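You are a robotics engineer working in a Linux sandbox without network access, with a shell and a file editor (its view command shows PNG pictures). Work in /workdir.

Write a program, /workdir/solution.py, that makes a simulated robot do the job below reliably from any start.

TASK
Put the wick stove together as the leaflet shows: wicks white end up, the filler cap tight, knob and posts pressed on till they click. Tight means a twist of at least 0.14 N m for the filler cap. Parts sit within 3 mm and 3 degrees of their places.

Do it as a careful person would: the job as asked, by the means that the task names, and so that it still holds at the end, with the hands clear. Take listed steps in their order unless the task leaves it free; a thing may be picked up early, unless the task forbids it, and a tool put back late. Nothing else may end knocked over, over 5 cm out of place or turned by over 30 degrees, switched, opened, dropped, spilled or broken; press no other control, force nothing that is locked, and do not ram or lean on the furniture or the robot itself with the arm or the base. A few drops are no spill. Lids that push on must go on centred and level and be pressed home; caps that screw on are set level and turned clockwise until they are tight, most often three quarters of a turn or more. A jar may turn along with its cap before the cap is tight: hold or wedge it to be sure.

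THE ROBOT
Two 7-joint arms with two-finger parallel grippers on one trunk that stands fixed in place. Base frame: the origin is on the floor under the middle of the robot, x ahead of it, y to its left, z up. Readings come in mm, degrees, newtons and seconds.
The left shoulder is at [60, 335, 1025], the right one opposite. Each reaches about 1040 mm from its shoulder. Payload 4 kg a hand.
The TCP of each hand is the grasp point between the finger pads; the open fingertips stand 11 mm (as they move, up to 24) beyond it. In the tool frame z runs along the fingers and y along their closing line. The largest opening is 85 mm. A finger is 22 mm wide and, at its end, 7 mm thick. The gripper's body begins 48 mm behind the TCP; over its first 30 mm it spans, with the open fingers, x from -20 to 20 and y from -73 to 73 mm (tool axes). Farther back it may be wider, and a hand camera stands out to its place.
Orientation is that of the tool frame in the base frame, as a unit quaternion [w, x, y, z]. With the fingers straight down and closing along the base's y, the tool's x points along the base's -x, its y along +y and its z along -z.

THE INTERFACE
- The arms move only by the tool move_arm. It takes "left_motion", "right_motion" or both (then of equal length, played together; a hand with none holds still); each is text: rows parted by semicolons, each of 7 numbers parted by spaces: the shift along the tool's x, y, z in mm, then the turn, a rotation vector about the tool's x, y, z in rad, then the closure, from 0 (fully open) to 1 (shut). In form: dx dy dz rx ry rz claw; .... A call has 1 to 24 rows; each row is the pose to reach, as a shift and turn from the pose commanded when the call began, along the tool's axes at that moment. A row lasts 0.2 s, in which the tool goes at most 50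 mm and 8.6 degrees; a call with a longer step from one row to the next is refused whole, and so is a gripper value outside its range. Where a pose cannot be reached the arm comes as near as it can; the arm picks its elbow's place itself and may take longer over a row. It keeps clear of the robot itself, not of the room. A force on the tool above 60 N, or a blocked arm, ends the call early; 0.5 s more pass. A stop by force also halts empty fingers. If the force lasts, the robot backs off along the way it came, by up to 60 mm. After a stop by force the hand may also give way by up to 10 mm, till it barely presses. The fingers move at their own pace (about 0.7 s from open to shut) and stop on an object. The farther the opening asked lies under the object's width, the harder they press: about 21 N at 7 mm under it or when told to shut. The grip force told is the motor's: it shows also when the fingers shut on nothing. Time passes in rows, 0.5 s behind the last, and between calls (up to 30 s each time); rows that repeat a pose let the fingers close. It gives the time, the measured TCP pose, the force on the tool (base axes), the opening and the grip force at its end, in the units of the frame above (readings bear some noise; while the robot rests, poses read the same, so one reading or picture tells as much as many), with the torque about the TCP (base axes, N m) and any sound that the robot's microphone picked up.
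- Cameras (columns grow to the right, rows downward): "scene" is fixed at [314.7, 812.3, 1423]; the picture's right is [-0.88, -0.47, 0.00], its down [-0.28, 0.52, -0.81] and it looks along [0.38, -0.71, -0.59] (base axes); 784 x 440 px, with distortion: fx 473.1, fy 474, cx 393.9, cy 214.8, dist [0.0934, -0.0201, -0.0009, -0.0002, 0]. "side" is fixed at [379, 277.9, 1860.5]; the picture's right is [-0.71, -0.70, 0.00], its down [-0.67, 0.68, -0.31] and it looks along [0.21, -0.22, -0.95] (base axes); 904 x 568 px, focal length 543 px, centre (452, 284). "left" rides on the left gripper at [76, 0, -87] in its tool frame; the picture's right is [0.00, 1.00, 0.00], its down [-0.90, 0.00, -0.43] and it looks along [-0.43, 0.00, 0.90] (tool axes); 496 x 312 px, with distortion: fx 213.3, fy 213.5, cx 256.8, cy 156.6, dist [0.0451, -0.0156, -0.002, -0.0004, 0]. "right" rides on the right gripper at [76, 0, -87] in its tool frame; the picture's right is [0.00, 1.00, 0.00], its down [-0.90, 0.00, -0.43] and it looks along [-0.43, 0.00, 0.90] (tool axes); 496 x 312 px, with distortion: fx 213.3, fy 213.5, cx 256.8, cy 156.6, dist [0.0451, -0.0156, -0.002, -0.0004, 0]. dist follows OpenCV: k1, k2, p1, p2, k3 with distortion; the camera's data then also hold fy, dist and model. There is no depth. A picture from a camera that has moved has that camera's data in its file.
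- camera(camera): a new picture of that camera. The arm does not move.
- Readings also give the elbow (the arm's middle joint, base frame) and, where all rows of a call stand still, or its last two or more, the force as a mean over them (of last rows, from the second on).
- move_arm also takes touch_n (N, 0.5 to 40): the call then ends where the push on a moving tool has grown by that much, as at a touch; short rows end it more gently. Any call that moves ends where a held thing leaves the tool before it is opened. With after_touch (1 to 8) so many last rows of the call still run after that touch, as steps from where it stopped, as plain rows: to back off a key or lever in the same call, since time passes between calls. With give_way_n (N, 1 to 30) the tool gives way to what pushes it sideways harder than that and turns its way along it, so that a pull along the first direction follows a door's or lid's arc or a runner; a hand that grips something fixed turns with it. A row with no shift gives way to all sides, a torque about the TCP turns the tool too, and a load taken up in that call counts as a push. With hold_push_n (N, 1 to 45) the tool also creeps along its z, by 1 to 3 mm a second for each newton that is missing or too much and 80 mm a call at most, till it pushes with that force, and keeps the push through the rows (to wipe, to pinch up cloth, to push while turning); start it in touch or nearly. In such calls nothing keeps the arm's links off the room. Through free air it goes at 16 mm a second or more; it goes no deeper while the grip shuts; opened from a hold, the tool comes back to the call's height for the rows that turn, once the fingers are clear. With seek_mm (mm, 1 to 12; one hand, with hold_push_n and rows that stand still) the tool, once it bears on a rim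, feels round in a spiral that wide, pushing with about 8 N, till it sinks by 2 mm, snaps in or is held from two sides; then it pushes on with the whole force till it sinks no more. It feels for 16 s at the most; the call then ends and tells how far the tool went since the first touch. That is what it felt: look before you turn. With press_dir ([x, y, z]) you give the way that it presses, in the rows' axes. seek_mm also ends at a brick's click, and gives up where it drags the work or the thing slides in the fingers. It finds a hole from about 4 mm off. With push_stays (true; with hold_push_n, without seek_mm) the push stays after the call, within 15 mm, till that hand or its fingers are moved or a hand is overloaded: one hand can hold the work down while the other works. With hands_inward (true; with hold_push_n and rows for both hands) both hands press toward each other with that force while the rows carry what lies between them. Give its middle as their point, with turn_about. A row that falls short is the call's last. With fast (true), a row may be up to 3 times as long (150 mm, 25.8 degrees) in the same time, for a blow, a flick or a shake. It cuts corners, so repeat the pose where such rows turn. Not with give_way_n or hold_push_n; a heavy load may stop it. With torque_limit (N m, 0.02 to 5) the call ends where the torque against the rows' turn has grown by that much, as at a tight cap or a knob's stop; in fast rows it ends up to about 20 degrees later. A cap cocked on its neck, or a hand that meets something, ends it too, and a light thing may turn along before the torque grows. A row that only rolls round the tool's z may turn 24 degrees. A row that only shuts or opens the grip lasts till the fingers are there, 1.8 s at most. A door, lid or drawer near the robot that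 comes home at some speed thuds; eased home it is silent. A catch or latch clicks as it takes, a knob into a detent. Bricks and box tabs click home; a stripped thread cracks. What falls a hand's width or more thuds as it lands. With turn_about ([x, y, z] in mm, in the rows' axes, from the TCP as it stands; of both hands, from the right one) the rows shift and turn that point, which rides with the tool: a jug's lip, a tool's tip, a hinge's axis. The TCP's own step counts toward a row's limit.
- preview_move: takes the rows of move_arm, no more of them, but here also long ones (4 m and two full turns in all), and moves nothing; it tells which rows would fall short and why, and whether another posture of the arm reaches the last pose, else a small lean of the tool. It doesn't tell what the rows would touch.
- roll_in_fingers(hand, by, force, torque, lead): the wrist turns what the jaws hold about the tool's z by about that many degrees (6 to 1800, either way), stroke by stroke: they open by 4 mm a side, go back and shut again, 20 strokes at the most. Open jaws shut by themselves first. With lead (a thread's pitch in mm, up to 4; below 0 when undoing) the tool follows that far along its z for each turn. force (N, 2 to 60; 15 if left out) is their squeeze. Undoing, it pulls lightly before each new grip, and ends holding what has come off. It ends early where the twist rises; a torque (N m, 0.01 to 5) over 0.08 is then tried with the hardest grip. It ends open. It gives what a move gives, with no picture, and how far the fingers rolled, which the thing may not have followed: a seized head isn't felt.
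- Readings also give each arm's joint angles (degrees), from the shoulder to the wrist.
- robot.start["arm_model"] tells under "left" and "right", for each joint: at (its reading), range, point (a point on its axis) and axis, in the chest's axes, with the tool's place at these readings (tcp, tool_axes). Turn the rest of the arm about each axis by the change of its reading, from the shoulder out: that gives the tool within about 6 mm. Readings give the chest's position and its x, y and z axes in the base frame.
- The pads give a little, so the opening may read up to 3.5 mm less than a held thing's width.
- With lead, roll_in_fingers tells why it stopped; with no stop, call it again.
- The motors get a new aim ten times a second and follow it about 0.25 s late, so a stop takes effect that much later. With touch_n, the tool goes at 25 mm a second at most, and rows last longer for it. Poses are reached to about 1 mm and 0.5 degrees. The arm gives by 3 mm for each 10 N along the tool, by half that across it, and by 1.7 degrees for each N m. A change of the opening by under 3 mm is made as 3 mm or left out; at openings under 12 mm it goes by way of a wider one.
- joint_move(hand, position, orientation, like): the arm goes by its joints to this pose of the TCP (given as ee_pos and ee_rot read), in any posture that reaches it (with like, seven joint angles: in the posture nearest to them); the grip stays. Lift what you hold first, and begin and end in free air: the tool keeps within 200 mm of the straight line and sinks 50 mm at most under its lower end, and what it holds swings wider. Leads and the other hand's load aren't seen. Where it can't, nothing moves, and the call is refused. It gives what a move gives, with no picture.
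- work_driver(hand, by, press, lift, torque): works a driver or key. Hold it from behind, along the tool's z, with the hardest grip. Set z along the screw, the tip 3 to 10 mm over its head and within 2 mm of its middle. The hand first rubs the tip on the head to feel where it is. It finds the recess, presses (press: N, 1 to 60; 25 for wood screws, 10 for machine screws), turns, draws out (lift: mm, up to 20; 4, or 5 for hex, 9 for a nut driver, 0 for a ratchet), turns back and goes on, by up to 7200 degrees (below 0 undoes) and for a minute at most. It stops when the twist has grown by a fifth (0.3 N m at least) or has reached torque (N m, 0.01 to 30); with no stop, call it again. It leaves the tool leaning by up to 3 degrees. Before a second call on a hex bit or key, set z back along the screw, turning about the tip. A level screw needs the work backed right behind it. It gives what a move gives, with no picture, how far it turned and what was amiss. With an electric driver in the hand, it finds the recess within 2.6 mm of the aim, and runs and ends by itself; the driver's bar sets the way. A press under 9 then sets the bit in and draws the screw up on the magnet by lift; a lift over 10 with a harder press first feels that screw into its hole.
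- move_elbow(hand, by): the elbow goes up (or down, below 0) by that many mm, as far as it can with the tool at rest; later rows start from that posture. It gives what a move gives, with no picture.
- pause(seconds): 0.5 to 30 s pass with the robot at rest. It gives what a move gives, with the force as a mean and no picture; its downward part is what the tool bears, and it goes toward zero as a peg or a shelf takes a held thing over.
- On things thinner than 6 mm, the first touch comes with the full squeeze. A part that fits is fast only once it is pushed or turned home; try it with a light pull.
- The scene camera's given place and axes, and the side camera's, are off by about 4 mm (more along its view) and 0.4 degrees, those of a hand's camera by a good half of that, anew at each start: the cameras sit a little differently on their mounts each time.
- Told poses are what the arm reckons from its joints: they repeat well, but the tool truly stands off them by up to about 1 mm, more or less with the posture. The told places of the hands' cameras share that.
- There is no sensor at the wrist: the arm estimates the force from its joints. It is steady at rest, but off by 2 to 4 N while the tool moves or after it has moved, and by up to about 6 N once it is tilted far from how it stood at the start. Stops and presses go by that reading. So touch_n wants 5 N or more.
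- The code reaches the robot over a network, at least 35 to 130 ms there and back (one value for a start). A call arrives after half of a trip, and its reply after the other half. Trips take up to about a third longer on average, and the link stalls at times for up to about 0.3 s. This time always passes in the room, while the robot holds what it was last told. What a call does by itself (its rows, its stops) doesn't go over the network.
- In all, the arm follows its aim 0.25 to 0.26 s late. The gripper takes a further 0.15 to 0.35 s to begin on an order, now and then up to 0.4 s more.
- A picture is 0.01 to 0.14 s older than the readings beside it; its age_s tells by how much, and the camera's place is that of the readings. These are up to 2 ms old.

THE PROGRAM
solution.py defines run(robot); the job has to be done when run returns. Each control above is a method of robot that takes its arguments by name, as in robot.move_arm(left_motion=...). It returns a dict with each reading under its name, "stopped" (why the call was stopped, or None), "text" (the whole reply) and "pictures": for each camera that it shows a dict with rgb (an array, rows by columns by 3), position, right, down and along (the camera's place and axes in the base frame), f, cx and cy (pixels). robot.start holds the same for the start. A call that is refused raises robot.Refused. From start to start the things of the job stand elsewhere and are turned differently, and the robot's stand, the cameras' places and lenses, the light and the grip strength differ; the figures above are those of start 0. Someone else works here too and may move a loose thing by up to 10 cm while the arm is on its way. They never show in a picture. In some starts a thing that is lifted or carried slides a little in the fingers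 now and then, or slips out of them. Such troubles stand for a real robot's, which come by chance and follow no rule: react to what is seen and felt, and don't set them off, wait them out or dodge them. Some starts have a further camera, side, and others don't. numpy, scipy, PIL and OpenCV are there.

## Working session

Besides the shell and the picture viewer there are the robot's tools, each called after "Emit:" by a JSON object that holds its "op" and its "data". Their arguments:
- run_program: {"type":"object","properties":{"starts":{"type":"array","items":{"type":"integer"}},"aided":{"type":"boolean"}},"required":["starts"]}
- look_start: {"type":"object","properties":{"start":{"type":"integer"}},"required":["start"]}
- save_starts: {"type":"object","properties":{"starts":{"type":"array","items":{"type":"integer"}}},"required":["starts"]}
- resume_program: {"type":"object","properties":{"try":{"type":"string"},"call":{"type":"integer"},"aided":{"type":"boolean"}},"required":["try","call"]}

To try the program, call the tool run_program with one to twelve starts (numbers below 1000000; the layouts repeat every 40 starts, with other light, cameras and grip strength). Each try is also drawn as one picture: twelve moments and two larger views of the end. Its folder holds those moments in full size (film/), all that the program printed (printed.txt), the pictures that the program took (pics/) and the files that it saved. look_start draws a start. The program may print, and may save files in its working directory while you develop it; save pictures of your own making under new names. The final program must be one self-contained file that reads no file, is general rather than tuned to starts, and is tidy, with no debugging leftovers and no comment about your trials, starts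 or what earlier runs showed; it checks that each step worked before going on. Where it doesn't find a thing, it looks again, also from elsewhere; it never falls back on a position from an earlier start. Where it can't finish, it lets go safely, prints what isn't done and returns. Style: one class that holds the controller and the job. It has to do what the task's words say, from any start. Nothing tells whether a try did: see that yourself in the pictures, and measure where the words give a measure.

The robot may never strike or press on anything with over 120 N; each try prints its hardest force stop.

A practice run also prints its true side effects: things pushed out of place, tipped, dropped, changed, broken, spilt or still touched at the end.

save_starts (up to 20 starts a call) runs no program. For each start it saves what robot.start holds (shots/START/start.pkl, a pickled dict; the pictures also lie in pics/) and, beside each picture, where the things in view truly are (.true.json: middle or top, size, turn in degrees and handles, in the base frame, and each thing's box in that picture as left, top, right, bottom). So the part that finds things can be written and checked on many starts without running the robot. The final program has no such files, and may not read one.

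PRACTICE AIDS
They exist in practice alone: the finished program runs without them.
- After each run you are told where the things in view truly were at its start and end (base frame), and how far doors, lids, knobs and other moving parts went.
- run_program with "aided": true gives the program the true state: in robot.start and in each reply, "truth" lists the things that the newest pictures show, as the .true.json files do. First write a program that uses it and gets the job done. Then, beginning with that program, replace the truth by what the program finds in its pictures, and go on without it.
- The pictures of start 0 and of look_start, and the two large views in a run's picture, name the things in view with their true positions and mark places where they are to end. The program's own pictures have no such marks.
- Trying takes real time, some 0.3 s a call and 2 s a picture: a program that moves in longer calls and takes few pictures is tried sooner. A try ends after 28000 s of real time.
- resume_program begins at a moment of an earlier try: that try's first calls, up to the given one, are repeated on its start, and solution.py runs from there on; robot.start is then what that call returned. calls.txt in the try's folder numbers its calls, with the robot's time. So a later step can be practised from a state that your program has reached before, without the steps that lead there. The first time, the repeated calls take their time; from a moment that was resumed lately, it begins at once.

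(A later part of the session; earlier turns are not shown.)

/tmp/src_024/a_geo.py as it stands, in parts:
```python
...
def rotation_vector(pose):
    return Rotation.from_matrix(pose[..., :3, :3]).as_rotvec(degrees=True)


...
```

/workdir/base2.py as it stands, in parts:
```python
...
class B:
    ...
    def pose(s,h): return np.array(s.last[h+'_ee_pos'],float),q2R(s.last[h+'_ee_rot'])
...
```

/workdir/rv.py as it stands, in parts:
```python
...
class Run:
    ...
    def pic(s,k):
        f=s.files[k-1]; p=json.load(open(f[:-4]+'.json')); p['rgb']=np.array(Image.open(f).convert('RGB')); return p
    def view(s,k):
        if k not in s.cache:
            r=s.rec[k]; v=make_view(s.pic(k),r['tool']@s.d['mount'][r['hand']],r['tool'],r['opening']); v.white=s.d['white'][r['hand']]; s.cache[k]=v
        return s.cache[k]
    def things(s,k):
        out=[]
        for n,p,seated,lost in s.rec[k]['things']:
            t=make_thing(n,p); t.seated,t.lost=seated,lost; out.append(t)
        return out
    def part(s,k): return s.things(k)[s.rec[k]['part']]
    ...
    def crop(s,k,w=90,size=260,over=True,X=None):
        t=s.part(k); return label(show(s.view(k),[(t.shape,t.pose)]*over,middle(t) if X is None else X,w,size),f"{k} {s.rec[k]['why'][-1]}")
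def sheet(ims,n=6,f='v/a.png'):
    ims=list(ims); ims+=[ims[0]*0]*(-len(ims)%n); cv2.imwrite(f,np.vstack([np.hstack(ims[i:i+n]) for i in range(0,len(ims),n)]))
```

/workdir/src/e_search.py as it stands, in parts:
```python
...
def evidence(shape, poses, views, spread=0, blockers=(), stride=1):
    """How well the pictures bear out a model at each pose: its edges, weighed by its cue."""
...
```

```bash
cd /workdir && head -30 runs/026_start57/log.txt && cat rv.py && cat h_dev.py && cat z5.py
```

```text
26/10 take_stock S[564.8 -18.4 741.8] yaw-0.4  cpu76
42/14  locate knob [-237.5  -51.5    3.2] T40 {'ev': 0, 's': 0.61} err[ 0.1  0.2 -0.7] T40/39 cpu7
42/14  plan_fitting knob left c1.1 w26/42 pitch0 at[ 0.  -0.  25.7] drop0
50/15  pick ev0.35 moved[ 0.  -0.2 -0.3] w26.5 f28.2 err[ 0.   0.1 -1. ] T40/39
54/16    sight hold[-0.1  0.   0.5]r[-0.  -0.3  0. ] err[-0.1  0.6  0.3] T0/4
57/17   register [-0.2 -1.6  0. ]r[-0.  -0.   0.3] err[ 0.2  0.1 -0. ] T0/4
59/17    tap True z90.0 F[0.0, -0.4, 1.6]
60/17    ! ['heard: snap']
60/17  press True F[-3.3, 2.0, 19.9]
64/18  confirm ev0.35 misfit0.29 err[ 0.2  2.5 -0.2] T0/0
81/22  locate filler cap [-114.3  441.1    2.7] T27 {'ev': 0.35, 's': 0.34} err[-0.5 -0.3  0.4] T27/29 cpu7
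81/22  plan_fitting filler cap left c0.9 w30/46 pitch0 at[-0.   0.  28.9] drop0
88/23  pick ev0.23 moved[-0.  0. -0.] w29.6 f28.6 err[-0.2 -0.1  0.5] T27/29
92/24    sight hold[0.3 0.  0.6]r[-0.  1. -0.] err[-0.1 -0.2 -0.6] T1/3
95/25   register [-1.4 -1.2 -0.2]r[-0.  -0.1  0.3] err[ 0.1 -0.5 -0.8] T0/4
97/25    tap True z90.1 F[0.4, -2.5, 1.3]
100/26  confirm ev0.22 misfit0.21 err[ 1.   2.  -0.7] T0/0
157/27    ! ['stopped: the twist at the wrist rose to the torque asked for']
160/27    ! ['stopped: the twist at the wrist rose to the torque asked for']
163/27    ! ['stopped: the twist at the wrist rose to the torque asked for']
167/28   confirm ev0.22 misfit0.25 err[ 1.7  1.7 -0.9] T0/0
167/28  tighten done
174/30 locate wick rack [-160.6  234.8   32. ] T0 {'ev': 0.22, 's': 0.34} 
193/38  plan_fitting wick right c1.2 w7.6/23.6 pitch15 at[-3.4 -2.  69.6] drop10
199/39  pick ev0.43 moved[0.4 0.6 0.1] w8.2 f29.0 err[ 0.2  0.8 -0.1] T0/0
204/40    sight hold[-1.1  0.  -0.5]r[-0.  -1.1  0. ] err[ 1.   0.8 -0.2] T1/0
207/41   register [-0.7 -0.7  0.1]r[ 0.1 -0.   0. ] err[ 0.3  0.2 -0.8] T0/1
210/41    tap False z71.5 F[-1.8, -0.4, 2.5]
213/42  confirm ev0.22 misfit0.09 err[ 0.7  1.9 -0.2] T0/0
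217/44  inspect {'ev': 0.3, 's': 0.34}
from dev import *
import json,os
from PIL import Image
class Run:
    def __init__(s,tag):
        s.dir=sorted(glob.glob(f'runs/{tag}')+glob.glob(f'runs/{tag}_*'))[0]; s.d=pickle.load(open(s.dir+'/rec.pkl','rb'))
        s.files=[f for f in sorted(glob.glob(s.dir+'/pics/*.png'),key=lambda f:int(os.path.basename(f).split('_')[0])) if not os.path.basename(f).startswith('000_')]
        s.rec={r['k']:r for r in s.d['rec']}; s.cache={}
    def pic(s,k):
        f=s.files[k-1]; p=json.load(open(f[:-4]+'.json')); p['rgb']=np.array(Image.open(f).convert('RGB')); return p
    def view(s,k):
        if k not in s.cache:
            r=s.rec[k]; v=make_view(s.pic(k),r['tool']@s.d['mount'][r['hand']],r['tool'],r['opening']); v.white=s.d['white'][r['hand']]; s.cache[k]=v
        return s.cache[k]
    def things(s,k):
        out=[]
        for n,p,seated,lost in s.rec[k]['things']:
            t=make_thing(n,p); t.seated,t.lost=seated,lost; out.append(t)
        return out
    def part(s,k): return s.things(k)[s.rec[k]['part']]
    def true(s,k,t):
        c=[u for u in s.rec[k]['truth'] if NAME.get(u['name'],u['name'])==t.name]
        return min(c,key=lambda u:norm(middle(t)-u['centre'])) if c else None
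    def crop(s,k,w=90,size=260,over=True,X=None):
        t=s.part(k); return label(show(s.view(k),[(t.shape,t.pose)]*over,middle(t) if X is None else X,w,size),f"{k} {s.rec[k]['why'][-1]}")
def sheet(ims,n=6,f='v/a.png'):
    ims=list(ims); ims+=[ims[0]*0]*(-len(ims)%n); cv2.imwrite(f,np.vstack([np.hstack(ims[i:i+n]) for i in range(0,len(ims),n)]))


# ================================================================== development wrapper
import pickle, time, traceback
np.set_printoptions(precision=1, suppress=True, linewidth=250)
_N = {'stove wick': 'wick', 'wick knob': 'knob', 'support post': 'post'}
def _truth(r):
    t = r.get('truth') or []
    return t['things'] if isinstance(t, dict) else t
class _Proxy:
    def __init__(s, robot, dev): s._r, s._d, s.start, s.Refused, s.n = robot, dev, robot.start, robot.Refused, 0
    def __getattr__(s, name):
        def f(**k):
            s.n += 1
            try: r = getattr(s._r, name)(**k)
            except s.Refused as e: s._d.note('REFUSED', name, e); raise
            if name == 'camera': s._d.truth = _truth(r); s._d.npic += 1; return r
            h = k.get('hand') or ('left' if 'left_motion' in k else 'right')
            extra = [l[:170].replace('the force on the tool changed by as much as was asked', 'TOUCH').split('; the commanded')[0] for l in r['text'].split('\n') if not l.startswith(('t:', 'left_', 'right_', 'chest', 'left joints', 'right joints'))]
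            s._d.calls.write(f"{s.n} t{r['t']} {name[:5]} {h[0]} n{k.get(h+'_motion','').count(';')+1} {({a:b for a,b in k.items() if 'motion' not in a and a not in ('hand','position','orientation','like')} or '')} p{r[h+'_ee_pos']} F{r[h+'_contact_force']} w{r[h+'_grip_width']} f{r[h+'_finger_force']} J{np.round(r[h+'_joint angles']).astype(int).tolist()} {extra or ''}\n")
            odd = [e for e in extra if 'TOUCH' not in e and not e.startswith(('fingers rolled', 'strokes'))]
            if odd: s._d.note('   !', odd)
            return r
        return f
class Dev(StoveAssembly):
    def __init__(s, robot):
        s.log, s.calls, s.truth, s.npic, s.rec, s.stack = open('log.txt', 'w', 1), open('moves.txt', 'w', 1), [], 0, [], []
        super().__init__(_Proxy(robot, s))
    def note(s, *a):
        print(f"{s.robot.n}/{s.npic}", *a, file=s.log); print('#', *a, file=s.calls)
    def err(s, t):
        c = [u for u in s.truth if _N.get(u['name'], u['name']) == t.name]
        if not c: return ''
        P = apply(t.pose, t.shape.points); m = (P.min(0) + P.max(0)) / 2; u = min(c, key=lambda u: norm(m - u['centre']))
        return f"err{m-u['centre']} T{angle(t.pose[:3,2],UP):.0f}/{u['tilt']}"
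    def state(s): return [(t.name, t.pose, t.seated, t.lost) for t in s.things]
    def shoot(s, arm):
        sh = super().shoot(arm); L = arm.load
        s.rec.append(dict(k=s.npic, why=tuple(s.stack), hand=arm.name, tool=sh.tool, opening=sh.opening, things=s.state(), truth=s.truth, load=L and (L.part.name, L.hold, L.grip), part=[t is getattr(s, 'cur', None) for t in s.things + [getattr(s, 'cur', None)]].index(True)))
        return sh
def _wrap(name, after):
    def f(s, *a, **k):
        s.stack.append(name); t0 = time.process_time()
        if name in ('bring', 'locate'): s.cur = a[0]
        try: r = getattr(StoveAssembly, name)(s, *a, **k)
        except Trouble as e:
            if not getattr(e, 'told', 0): s.note('TROUBLE', '>'.join(s.stack), e, _last); e.told = 1
            raise
        finally: s.stack.pop()
        m = after and after(s, r, *a)
        if m: s.note(' ' * len(s.stack) + name, m + (f' cpu{time.process_time()-t0:.0f}' if time.process_time() - t0 > 6 else ''))
        return r
    setattr(Dev, name, f)
_last = {'ev': 0}
def _spy(name):
    g = globals()[name]
    def f(*a, **k):
        r = g(*a, **k)
        if name == 'search': _last['s'] = round(float(r[1]), 2); _found[0] = r[0]
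        elif np.ndim(r) == 0: _last['ev'] = round(float(r), 2)
        return r
    globals()[name] = f
_spy('search'); _spy('presence')
def _m(M, at): return f"{apply(M,at[None])[0]-at}r{rotation_vector(M)}"
_wrap('take_stock', lambda s, r: f"S{s.stove.pose[:3,3]} yaw{rotation_vector(s.stove.pose)[2]:.1f} " )
_wrap('locate', lambda s, r, p: f"{p.name} {middle(p)-s.stove.pose[:3,3]} T{angle(p.pose[:3,2],UP):.0f} {_last} {s.err(p)}")
_wrap('plan_fitting', lambda s, p, t, *a: 'lay_aside' not in s.stack and (f"{t.name} none" if not p else f"{t.name} {p.arm.name} c{p.cost:.1f} w{p.grip.width}/{p.opening} pitch{angle(p.grasp[:3,2],-UP):.0f} at{p.grasp[:3,3]} drop{p.drop}"))
_wrap('pick', lambda s, r, p, pl: f"ev{_last['ev']} moved{(p.pose-pl.pose)[:3,3]} w{s.width(pl.arm)} f{s.reading[pl.arm.name+'_finger_force']} {s.err(p)}")
def _sight(s, arm, view):
    h = arm.load.hold; s.rec[-1]['why'] += ('sight',); s.stack.append('sight'); M = StoveAssembly.sight(s, arm, view); s.stack.pop(); p = arm.load.part
    s.note(f"   sight hold{_m(arm.load.hold@inv(h),h[:3,3])} {s.err(p)}"); return M
Dev.sight = _sight
_wrap('register', lambda s, M, v: s.stack[-1] == 'insert' and f"{_m(M,s.cur.pose[:3,3])} {s.err(s.cur)}")
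def _go(s, arm, goal, step=35, touch=None):
    r = StoveAssembly.go(s, arm, goal, step, touch)
    if step == 1.3 and s.stack[-1] == 'insert': s.note(f"   tap {r} z{s.cur.pose[2,3]-s.stove.pose[2,3]:.1f} F{s.reading[arm.name+'_contact_force']}")
    return r
Dev.go = _go
_wrap('insert', None)
_wrap('inspect', lambda s, r, p: f"{_last}" if p.shape.rod else f"{_last} misfit{min(misfit(p.shape,_found[0],x) for x in [p.pose]+s.open_seats(p.name)):.2f} {s.err(make_thing(p.name,_found[0]))}")
_found = [None]
_wrap('press', lambda s, r, arm: f"{r} F{s.reading[arm.name+'_contact_force']}")
_wrap('confirm', lambda s, r, p, arm: f"ev{_last['ev']} misfit{min(misfit(p.shape,p.pose,s.stove.pose@st.seat) for st in s.open_steps(p.name)):.2f} {s.err(p)}")
def _tb(name):
    g = getattr(Dev, name)
    def f(s, *a, **k):
        try: return g(s, *a, **k)
        except (Trouble, s.robot.Refused): raise
        except Exception: s.note(traceback.format_exc()); raise
    setattr(Dev, name, f)
for _n in ('complete', 'take_stock', 'find_rods'): _tb(_n)
_wrap('find_in_holes', lambda s, r, *a: f"{r} {_last}")
for _n in ('survey', 'bring', 'secure', 'look_closely', 'travel', 'park', 'release', 'empty_hands', 'update_others'): _wrap(_n, None)
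for _n in ('tighten', 'press_from_above', 'lay_aside'): _wrap(_n, lambda s, r, *a: 'done')
def run(robot):
    s = Dev(robot); t0 = time.time()
    try: s.run()
    except Exception: s.note(traceback.format_exc()); print(traceback.format_exc()[-600:])
    s.note(f"END t{s.reading['t']} real{time.time()-t0:.0f} cpu{time.process_time():.0f} mem{__import__('resource').getrusage(0).ru_maxrss>>10}")
    pickle.dump(dict(rec=s.rec, mount={a.name: a.mount for a in s.arms}, white={a.name: a.white for a in s.arms}, things=s.state()), open('rec.pkl', 'wb'))
from rv import *
import sys,time
def stock(R,n=6):
    V=[R.view(k) for k in range(1,n+1)]; T=R.things(n+3)[:2]; S=T[0].pose[:3,3]
    for v in V: v.trust=np.where(shows_table(v,T[1]),1,0.4)
    truth=[u for k in range(1,n+1) for u in R.rec[k]['truth']]; out=''
    for name in ("wick rack", "post rack", "heat shield", "pan support", "outer chimney", "inner chimney","flame spreader", "filler cap", "knob"):
        sh=MODELS[name]; off,reach=((-45, 0), (155, 375)) if sh.level else ((-30, -65), (220, 535))
        c=S[:2]+off; P,sc=search(sh,V,np.r_[c-reach,S[2]-12],np.r_[c+reach,S[2]],T); t=make_thing(name,P); T.append(t)
        u=[u for u in truth if NAME.get(u['name'],u['name'])==name]
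        if u:
            X=apply(P,sh.points); e=norm((X.min(0)+X.max(0))/2-u[0]['centre']); out+=f" {name[:5]} {sc:.2f}/{e:.0f}"+('!!!' if e>15 else '')
        else: out+=f" {name[:5]} {sc:.2f}"
    return out
if __name__=='__main__':
  for tag in sys.argv[2:]:
    t0=time.time(); print(tag,stock(Run(tag),int(sys.argv[1])),f"{time.time()-t0:.0f}s",flush=True)
```

```bash
cd /workdir && cat src/b_models.py
```

```text
# ------------------------------------------------------------------ the things of the job

def ring(radius, z, at=(0, 0)):
    """Points on a level circle, each with the step to the next."""
    count = 2 * int(7 + 0.35 * radius)
    x, y = polar(radius, np.linspace(0, 360, count, endpoint=False))
    return np.c_[at[0] + x, at[1] + y, z + 0 * x, 2 * np.pi / count * np.c_[-y, x, 0 * x]]


def line(start, end, step=6, pose=np.eye(4)):
    """Points on a straight edge, each with the step to the next."""
    start, end = apply(pose, np.array([start, end], float))
    count = int(2 + norm(end - start) / step)
    along = (np.arange(count)[:, None] + 0.5) / count
    return np.c_[start + along * (end - start), np.tile((end - start) / count, (count, 1))]


def frame(x, y, z):
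    """The edges of a level rectangle with half sides x and y."""
    corners = [(x, y, z), (-x, y, z), (-x, -y, z), (x, -y, z)]
    return [line(corners[k - 1], corners[k]) for k in range(4)]


def model(solids, edges, cell=4, spin=0, level=False, reversible=False, rod=False, mouth=0, plain=False,
          grips=(), entry=0, rise=0, drops=(0,), clicks=0, sinks=0):
    """A rigid thing. The sides of its coloured tubes count as edges, too.

    cell: the step in which it is searched for     spin: the turn after which it looks the same (0 if round)
    level: it can only stand level                 reversible: its two ends are alike
    rod: it is thin and stands in holes            mouth: the radius within which its lower end is hollow
    entry: how high over its seat it may touch     rise: how high over its seat it clears the stove's parts
    drops: heights from which it may be let go     clicks: the height of its shoulder, if it is pressed home
    sinks: how far it goes down as it is screwed   plain: only its silhouette shows
    """
    points = np.concatenate([skin(s, 2 * cell) for s in solids])
    centre = (points.min(0) + points.max(0)) / 2
    spots = np.concatenate([skin(s, cell, inset=True) for s in solids if s.colour == solids[0].colour or rod])
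    spots = np.random.default_rng(0).permutation(spots)[:16 * cell - 20]
    return Record(solids=solids, edges=np.concatenate(edges), points=points, spots=spots, colour=solids[0].colour,
                  middle=centre, radius=norm(points - centre, axis=1).max(), height=points[:, 2].max(),
                  flip=shift(*centre) @ turn(y=180) @ shift(*-centre), cell=cell, spin=spin, level=level,
                  reversible=reversible, rod=rod, mouth=mouth, grips=grips, entry=entry, rise=rise, drops=drops,
                  clicks=clicks, sinks=sinks, plain=plain)


def grip(width, low, high, anchors, depth, x=0, y=0, yaw=0, release=None):
    """A line on a part, from height low to high, that the pads may take: at an anchor, `depth` behind their tips."""
    return Record(width=width, low=low, high=high, anchors=anchors, depth=depth, x=x, y=y, yaw=yaw,
                  release=release or width + 8)


BOARD_THICKNESS = 12
BURNER = 106.7      # height of the burner's floor over the board
TANK = 62           # height at which wicks and posts rest
NECK, SPINDLE = (-48, 83), (-48, -83)
WICK_HOLES = [polar(38, 22.5 + 45 * k) for k in range(8)]
SOCKETS = [polar(90, a) for a in (60, 180, 300)]
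STANDS = {"wick": grid([20, -20], [-54, -18, 18, 54]), "post": grid([0], [40, 0, -40])}      # in the two blocks

# Ranges of log(red / green), log(blue / green) and log(brightness), relative to the board.
# Steel mirrors what it stands on, so it has one range for the board and one for the table.
COLOURS = {
    "wood": [((0.13, 0.21), (-0.24, -0.12), (-1.0, -0.25))],
    "green": [((-0.8, -0.12), (-0.2, 0.05), (-1.8, -0.3))],
    "red": [((0.55, 1.5), (-0.2, 0.2), (-1.8, -0.2))],
    "brass": [((-0.1, 0.35), (-0.9, -0.4), (-1.0, 0.4))],
    "iron": [((-0.07, 0.04), (0.07, 0.2), (-2.2, -0.75))],
    "cotton": [((-0.03, 0.05), (-0.07, 0.05), (-0.55, 0.4))],
    "steel": [((-0.03, 0.1), (-0.14, 0.04), (-2.0, -0.45)), ((0.1, 0.4), (-0.45, -0.1), (-2.8, -1.25))],
}

MODELS = {
    "stove": model(
        [tube(116.4, 0, 57, colour="green"), tube(104, 57, TANK + 1), tube(43, TANK, BURNER - 4),
         tube(67.9, BURNER - 4, BURNER), tube(67.9, BURNER, 114.5, 65), tube(25.5, BURNER, 114.5),
         tube(46.6, BURNER, 111.5, 44.5), tube(10.2, TANK, 95.4, at=NECK), tube(6.6, TANK, 87, at=SPINDLE),
         tube(3, 87, 96, at=SPINDLE)] + [tube(10.65, TANK, 77, 6.5, at) for at in SOCKETS],
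        [ring(116.4, 57), ring(67.9, 114.5), ring(25, 114.5), ring(8.6, 95.4, NECK), ring(6.6, 87, SPINDLE)]
        + [ring(5.7, BURNER, at) for at in WICK_HOLES] + [ring(r, 77, at) for at in SOCKETS for r in (7.8, 10.65)],
        spin=360, level=True, cell=8),
    "bench": model([box((-225, 135), (-430, 430), (-BOARD_THICKNESS, 0)),
                    box((-250, 500), (-800, 470), (-400, -BOARD_THICKNESS))], frame(1, 1, 0), cell=100),
    "wick block": model([box((-36, 36), (-70, 70), (0, 25), colour="wood")], frame(36, 70, 25) + frame(36, 70, 0),
                        spin=180, level=True),
    "post block": model([box((-16, 16), (-56, 56), (0, 35), colour="wood")], frame(16, 56, 35) + frame(16, 56, 0),
                        spin=180, level=True),
    "backdrop": model([box((200, 600), (-800, 470), (0, 120)), box((240, 600), (-800, 470), (120, 400))],
                      frame(1, 1, 0), cell=100),
    "knob": model(
        [tube(13, 0, 13.5, colour="red"), tube(11, 13.5, 17, colour="red")],
        [ring(13, 0), ring(13, 13.5), ring(11, 17)],
        mouth=7, plain=True, grips=[grip(26, 0, 14, [9], 7)], entry=8, rise=20, clicks=17),
    "filler cap": model(
        [tube(15, 0, 16, 12.5, colour="brass"), tube(13.5, 13.5, 16, colour="brass")],
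        [ring(15, 0), ring(14.5, 16), ring(12.5, 0), ring(12.5, 13.5)],
        mouth=11.5, grips=[grip(30, 0, 16, [9], 7)], entry=5.5, rise=18, sinks=6),
    "wick": model(
        [tube(3.8, 0, 40, colour="steel"), tube(3.8, 40, 64, colour="cotton")], [ring(3.8, z) for z in (0, 40, 64)],
        rod=True, grips=[grip(7.6, 25, 64, [55, 49, 43], 9, release=14)], entry=45, rise=70, drops=(10, 18, 26)),
    "inner chimney": model(
        [tube(29, 0, 85, 27.3, colour="steel")], [ring(r, z) for r in (29, 27.3) for z in (0, 85)],
        reversible=True, cell=5, grips=[grip(58, 0, 85, [70, 55], 13)], entry=8, rise=28),
    "flame spreader": model(
        [tube(26, 0, 6, colour="iron"), tube(29.6, 6, 8.5, colour="iron"), tube(6, 8.5, 26, colour="iron")],
        [ring(29.6, 8.5), ring(29.6, 6), ring(6, 26), ring(26, 0)],
        grips=[grip(12, 10, 26, [18.5], 8), grip(59, 4, 10, [7], 5)], entry=6, rise=18),
    "outer chimney": model(
        [tube(49, 0, 90, 47.4, colour="steel")], [ring(r, z) for r in (49, 47.4) for z in (0, 90)],
        reversible=True, cell=6, grips=[grip(2, 0, 90, [84], 8, y=48.2, release=8)], entry=8, rise=116),
    "heat shield": model(
        [tube(64, 0, 105, 62.8, colour="green")], [ring(r, z) for r in (64, 62.8) for z in (0, 105)],
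        reversible=True, cell=6, grips=[grip(2, 0, 105, [99], 7, y=63.4, release=9)], entry=8, rise=116),
    "post": model(
        [tube(6, 0, 155, colour="steel"), tube(3, 155, 164, colour="steel")], [ring(6, 0), ring(6, 155), ring(3, 162)],
        rod=True, grips=[grip(12, 60, 155, [138, 110, 84], 14)], entry=15, rise=27, clicks=155),
    "pan support": model(
        [tube(103.8, 0, 3, 72.7, colour="iron")]
        + [box((30, 103), (-1.8, 1.8), (3, 20), yaw, colour="iron") for yaw in range(0, 360, 60)],
        [ring(103.8, 3), ring(72.7, 3)] + [ring(4.2, 3, polar(90, a)) for a in (30, 150, 270)]
        + [line((30, y, z), (72, y, z), 8, turn(z=yaw)) for yaw in range(0, 360, 60) for y in (-1.8, 1.8) for z in (3, 20)],
        spin=120, cell=6, grips=[grip(3.6, 3, 20, [11], 9, x=39, yaw=yaw) for yaw in (0, 60)], entry=9, rise=20),
}


def rack(rod):
    """The model of a block with a rod in each of its stands."""
    block, radius, height = MODELS[f"{rod} block"], MODELS[rod].solids[0].outer, MODELS[rod].height
    return model(block.solids + [tube(radius, block.height, height, at=at, colour="steel") for at in STANDS[rod]],
                 [block.edges] + [ring(radius, height, at)[::2] for at in STANDS[rod]], spin=180, level=True)


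MODELS.update({f"{rod} rack": rack(rod) for rod in STANDS})

# The leaflet's steps in their order: a part and its seat on the stove.
STEPS = ([("knob", shift(*SPINDLE, 88)), ("filler cap", shift(*NECK, 90))]
         + [("wick", shift(*hole, TANK)) for hole in WICK_HOLES]
         + [("inner chimney", shift(z=BURNER)), ("flame spreader", shift(z=BURNER + 79)),
            ("outer chimney", shift(z=BURNER)), ("heat shield", shift(z=BURNER))]
         + [("post", shift(*socket, TANK)) for socket in SOCKETS]
         + [("pan support", shift(z=TANK + 155) @ turn(z=30))])


def make_thing(name, pose):
    """A thing where it stands. `sure`: it was seen there from close by; `lost`: it may be anywhere."""
    return Record(name=name, shape=MODELS[name], pose=pose, views=[], sure=False, lost=False, seated=False, fast=False,
                  decoys=[], setbacks=0)


def misfit(shape, pose, seat):
    """How far a part is off a seat, in units of what is allowed: 3 mm and 3 degrees."""
    error = inv(seat) @ pose
    lean = angle(error[:3, 2] * (np.sign(error[2, 2]) if shape.reversible else 1), UP)
    twist = np.degrees(np.arctan2(error[1, 0], error[0, 0])) if shape.spin else 0
    twist = abs((twist + shape.spin / 2) % (shape.spin or 1) - shape.spin / 2)
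    offset = apply(error, shape.middle[None])[0] - shape.middle
    return max(norm(offset - offset[2].clip(-shape.sinks, 0) * UP), lean, twist) / 3
```

```bash
cd /workdir && cat > q1.py <<'EOF'
from rv import *
R=Run('026_start57')
print([ (n,np.round(p[:3,3]-R.rec[118]['things'][0][1][:3,3])) for n,p,s,l in R.rec[12]['things']])
print([(u['name'],u['centre']) for k in range(1,9) for u in R.rec[k]['truth'] if 'post' in u['name'] or 'block' in u['name'] or 'rack' in u['name']][:12])
ims=[cv2.resize(R.pic(k)['rgb'][...,::-1],(496,312)) for k in (1,2,3,4,121,122,123,124)]
sheet(ims,4)
EOF
python3 q1.py; python3 z5.py 8 026_start57
```

```text
[('stove', array([0., 0., 0.])), ('bench', array([0., 0., 0.])), ('wick rack', array([-159.,  237.,    0.])), ('post rack', array([ -62., -350.,    0.])), ('heat shield', array([  54., -345.,   -0.])), ('pan support', array([ 54., 253.,  -1.])), ('outer chimney', array([ -11., -212.,   -2.])), ('inner chimney', array([-200., -140.,    0.])), ('flame spreader', array([-189., -337.,   -0.])), ('filler cap', array([-114.,  440.,   -6.])), ('knob', array([-231.,  -48.,   -4.]))]
[('support post', [504.0, -330.0, 824.0]), ('support post', [504.0, -330.0, 824.0]), ('support post', [504.0, -330.0, 824.0]), ('support post', [504.0, -330.0, 824.0]), ('support post', [504.0, -330.0, 824.0]), ('support post', [504.0, -330.0, 824.0]), ('support post', [504.0, -330.0, 824.0]), ('support post', [504.0, -330.0, 824.0])]
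026_start57  wick  0.42 post  0.29 heat  0.38/2 pan s 0.52/3 outer 0.42/3 inner 0.40/3 flame 0.51/3 fille 0.23/6 knob 0.46/4 49s
```

View /workdir/v/a.png

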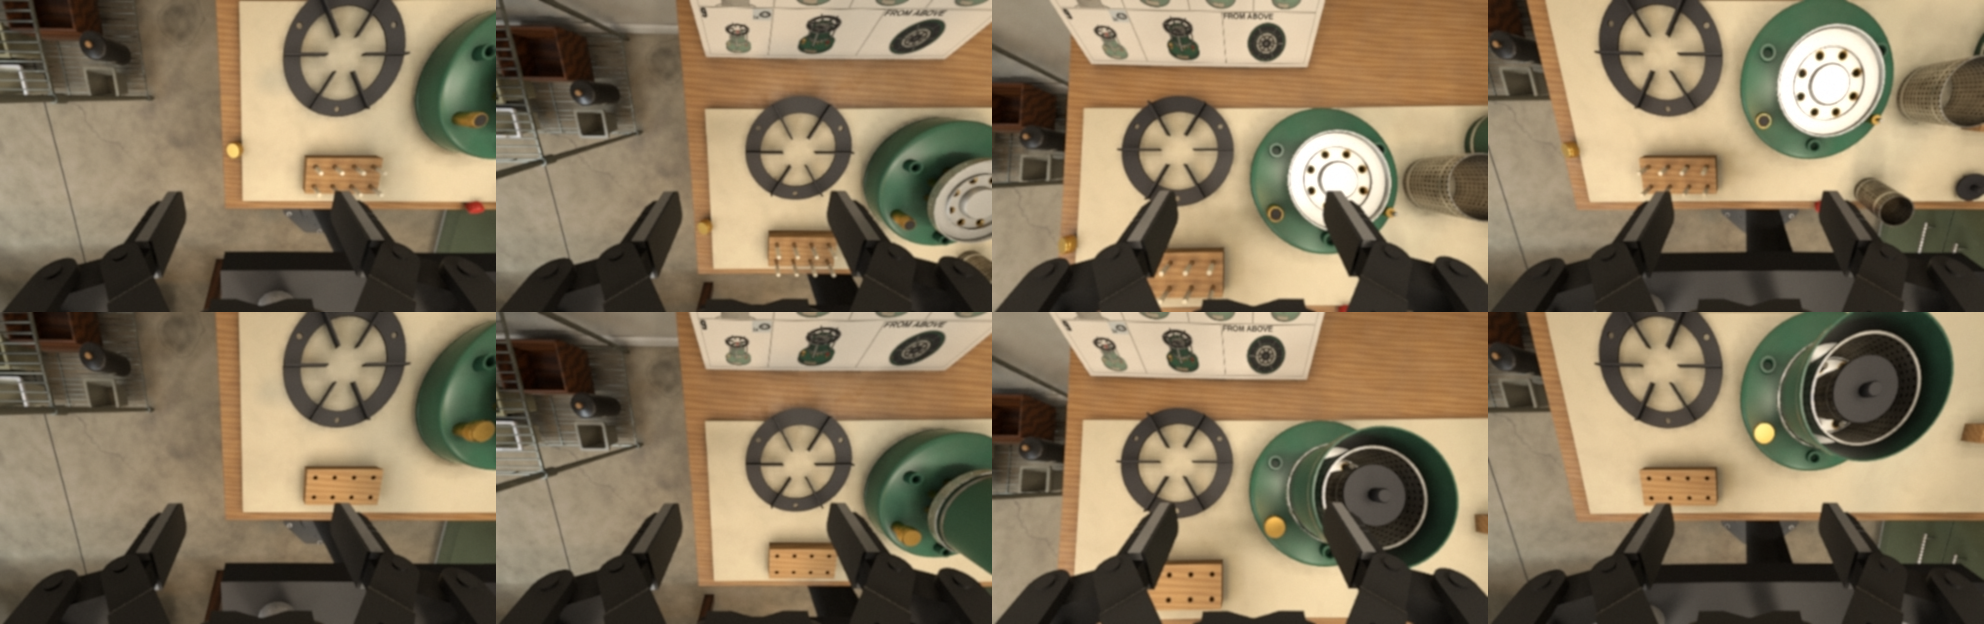

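```bash
cd /workdir && cat > q1.py <<'EOF'
from rv import *
R=Run('026_start57')
ims=[]
for k in (119,120,129,130):
    t=R.part(k); print(k,t.name,t.pose[:3,3]-R.things(k)[0].pose[:3,3],rotation_vector(t.pose), evidence(t.shape,t.pose,[R.view(k)],0,[x for x in R.things(k) if x.name!=t.name]))
    ims.append(R.crop(k,130,480))
for k in (119,120,129,130):
    ims.append(R.crop(k,130,480,False))
sheet(ims,4)
EOF
python3 q1.py; grep -h "locate post rack\|locate wick rack" runs/02[3-6]*/log.txt | cut -c1-110
```

```text
119 post rack [ -61.72 -349.6     0.14] [ -0.    -0.01 179.27] 0.13345567473014716
120 post rack [ -61.72 -349.6     0.14] [ -0.    -0.01 179.27] 0.04474231246353079
129 post rack [  59.78 -443.86    0.19] [ 0.   -0.   89.43] 0.04529906369969027
130 post rack [  59.78 -443.86    0.19] [ 0.   -0.   89.43] 0.01820514874991498
193/37 locate wick rack [-160.2  235.9   32. ] T0 {'ev': 0.24, 's': 0.37} 
470/103 locate post rack [ -60.4 -349.8   82. ] T0 {'ev': 0.25, 's': 0.21} 
159/26 locate wick rack [-160.2  235.5   32. ] T0 {'ev': 0.22, 's': 0.37} 
484/94 locate post rack [ -60.7 -350.3   82. ] T0 {'ev': 0.24, 's': 0.28} 
159/26 locate wick rack [-160.1  237.    32. ] T0 {'ev': 0.22, 's': 0.38} 
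440/92 locate post rack [ -60.7 -348.9   82. ] T0 {'ev': 0.25, 's': 0.21} 
151/26 locate wick rack [-160.7  235.3   32. ] T0 {'ev': 0.22, 's': 0.38} 
428/92 locate post rack [ -60.5 -349.4   82. ] T0 {'ev': 0.24, 's': 0.25} 
418/55 locate wick rack [-159.9  235.3   32. ] T0 {'ev': 0.25, 's': 0.35} 
700/121 locate post rack [ -60.8 -350.4   82.1] T0 {'ev': 0.24, 's': 0.23} 
195/37 locate wick rack [-160.5  235.6   32. ] T0 {'ev': 0.25, 's': 0.33} 
512/105 locate post rack [ -60.8 -350.9   82.1] T0 {'ev': 0.25, 's': 0.26} 
157/26 locate wick rack [-160.1  235.8   32. ] T0 {'ev': 0.23, 's': 0.36} 
439/92 locate post rack [ -60.7 -350.4   82. ] T0 {'ev': 0.21, 's': 0.21} 
159/26 locate wick rack [-158.8  235.    32. ] T0 {'ev': 0.24, 's': 0.35} 
435/92 locate post rack [ -59.6 -350.5   82. ] T0 {'ev': 0.26, 's': 0.29} 
179/30 locate wick rack [-159.4  235.2   32. ] T0 {'ev': 0.2, 's': 0.36} 
1201/185 locate post rack [ -59.7 -349.9   82.1] T0 {'ev': 0.22, 's': 0.23} 
176/30 locate wick rack [-160.2  236.3   32. ] T0 {'ev': 0.21, 's': 0.38} 
469/104 locate post rack [ -60.9 -349.8   82.1] T0 {'ev': 0.24, 's': 0.25} 
174/30 locate wick rack [-160.8  235.3   32.1] T0 {'ev': 0.2, 's': 0.37} 
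504/115 locate post rack [ -60.  -351.1   82. ] T0 {'ev': 0.26, 's': 0.29} 
214/43 locate wick rack [-159.8  235.3   32. ] T0 {'ev': 0.21, 's': 0.35} 
550/128 locate post rack [ -60.4 -350.3   82. ] T0 {'ev': 0.22, 's': 0.33} 
178/30 locate wick rack [-159.8  235.8   32.3] T0 {'ev': 0.21, 's': 0.37} 
611/139 locate post rack [ -59.5 -350.    82. ] T0 {'ev': 0.25, 's': 0.32} 
174/30 locate wick rack [-159.6  235.5   32. ] T0 {'ev': 0.23, 's': 0.36} 
471/104 locate post rack [ -60.  -350.5   82.2] T0 {'ev': 0.26, 's': 0.23} 
176/30 locate wick rack [-159.5  236.2   32.4] T0 {'ev': 0.22, 's': 0.37} 
483/104 locate post rack [ -61.5 -351.2   82.1] T0 {'ev': 0.23, 's': 0.23} 
220/43 locate wick rack [-159.2  235.2   32. ] T0 {'ev': 0.22, 's': 0.39} 
542/117 locate post rack [ -60.2 -350.5   82.2] T0 {'ev': 0.23, 's': 0.28} 
174/30 locate wick rack [-159.4  236.1   32.4] T0 {'ev': 0.23, 's': 0.36} 
504/120 locate post rack [ -60.1 -349.7   82.1] T0 {'ev': 0.23, 's': 0.25} 
171/30 locate wick rack [-160.5  236.    32.4] T0 {'ev': 0.2, 's': 0.35} 
547/133 locate post rack [ -60.  -351.6   82. ] T0 {'ev': 0.24, 's': 0.24} 
179/30 locate wick rack [-160.   236.4   32. ] T0 {'ev': 0.23, 's': 0.4} 
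518/120 locate post rack [ -60.2 -349.8   82. ] T0 {'ev': 0.23, 's': 0.24} 
207/35 locate wick rack [-160.3  235.9   32. ] T0 {'ev': 0.23, 's': 0.4} 
659/152 locate post rack [ -59.9 -350.1   82. ] T0 {'ev': 0.28, 's': 0.34} 
177/30 locate wick rack [-158.7  236.3   32.2] T0 {'ev': 0.22, 's': 0.35} 
573/136 locate post rack [ -59.5 -349.8   82. ] T0 {'ev': 0.21, 's': 0.33} 
176/30 locate wick rack [-160.1  235.7   32. ] T0 {'ev': 0.21, 's': 0.36} 
510/120 locate post rack [ -60.1 -350.3   82. ] T0 {'ev': 0.24, 's': 0.25} 
212/43 locate wick rack [-159.2  236.    32. ] T0 {'ev': 0.19, 's': 0.36} 
175/30 locate wick rack [-159.6  235.1   32.1] T0 {'ev': 0.2, 's': 0.37} 
515/120 locate post rack [ -60.4 -350.5   82.1] T0 {'ev': 0.25, 's': 0.25} 
176/30 locate wick rack [-159.4  236.1   32.3] T0 {'ev': 0.22, 's': 0.38} 
517/120 locate post rack [ -60.5 -350.8   82.1] T0 {'ev': 0.23, 's': 0.27} 
181/30 locate wick rack [-160.5  235.8   32.2] T0 {'ev': 0.22, 's': 0.38} 
528/120 locate post rack [ -60.2 -350.1   82. ] T0 {'ev': 0.22, 's': 0.35} 
175/30 locate wick rack [-159.8  235.1   32. ] T0 {'ev': 0.21, 's': 0.36} 
507/120 locate post rack [ -60.3 -351.5   82.1] T0 {'ev': 0.27, 's': 0.22} 
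186/30 locate wick rack [-159.5  235.7   32.4] T0 {'ev': 0.2, 's': 0.34} 
516/120 locate post rack [ -59.6 -350.6   82. ] T0 {'ev': 0.24, 's': 0.26} 
174/30 locate wick rack [-160.6  234.8   32. ] T0 {'ev': 0.22, 's': 0.34} 
666/180 locate post rack [149.9 369.2  84.1] T0 {'ev': 0.23, 's': 0.14}  cpu27
172/30 locate wick rack [-160.4  236.1   32. ] T0 {'ev': 0.2, 's': 0.32} 
541/122 locate post rack [ -60.6 -349.9   82. ] T0 {'ev': 0.23, 's': 0.22} 
171/30 locate wick rack [-159.   236.2   32.1] T0 {'ev': 0.19, 's': 0.34} 
514/120 locate post rack [ -59.8 -350.3   82. ] T0 {'ev': 0.24, 's': 0.27} 
205/35 locate wick rack [-160.2  235.8   32. ] T0 {'ev': 0.21, 's': 0.34} 
550/125 locate post rack [ -60.4 -350.2   82. ] T0 {'ev': 0.24, 's': 0.26} 
```

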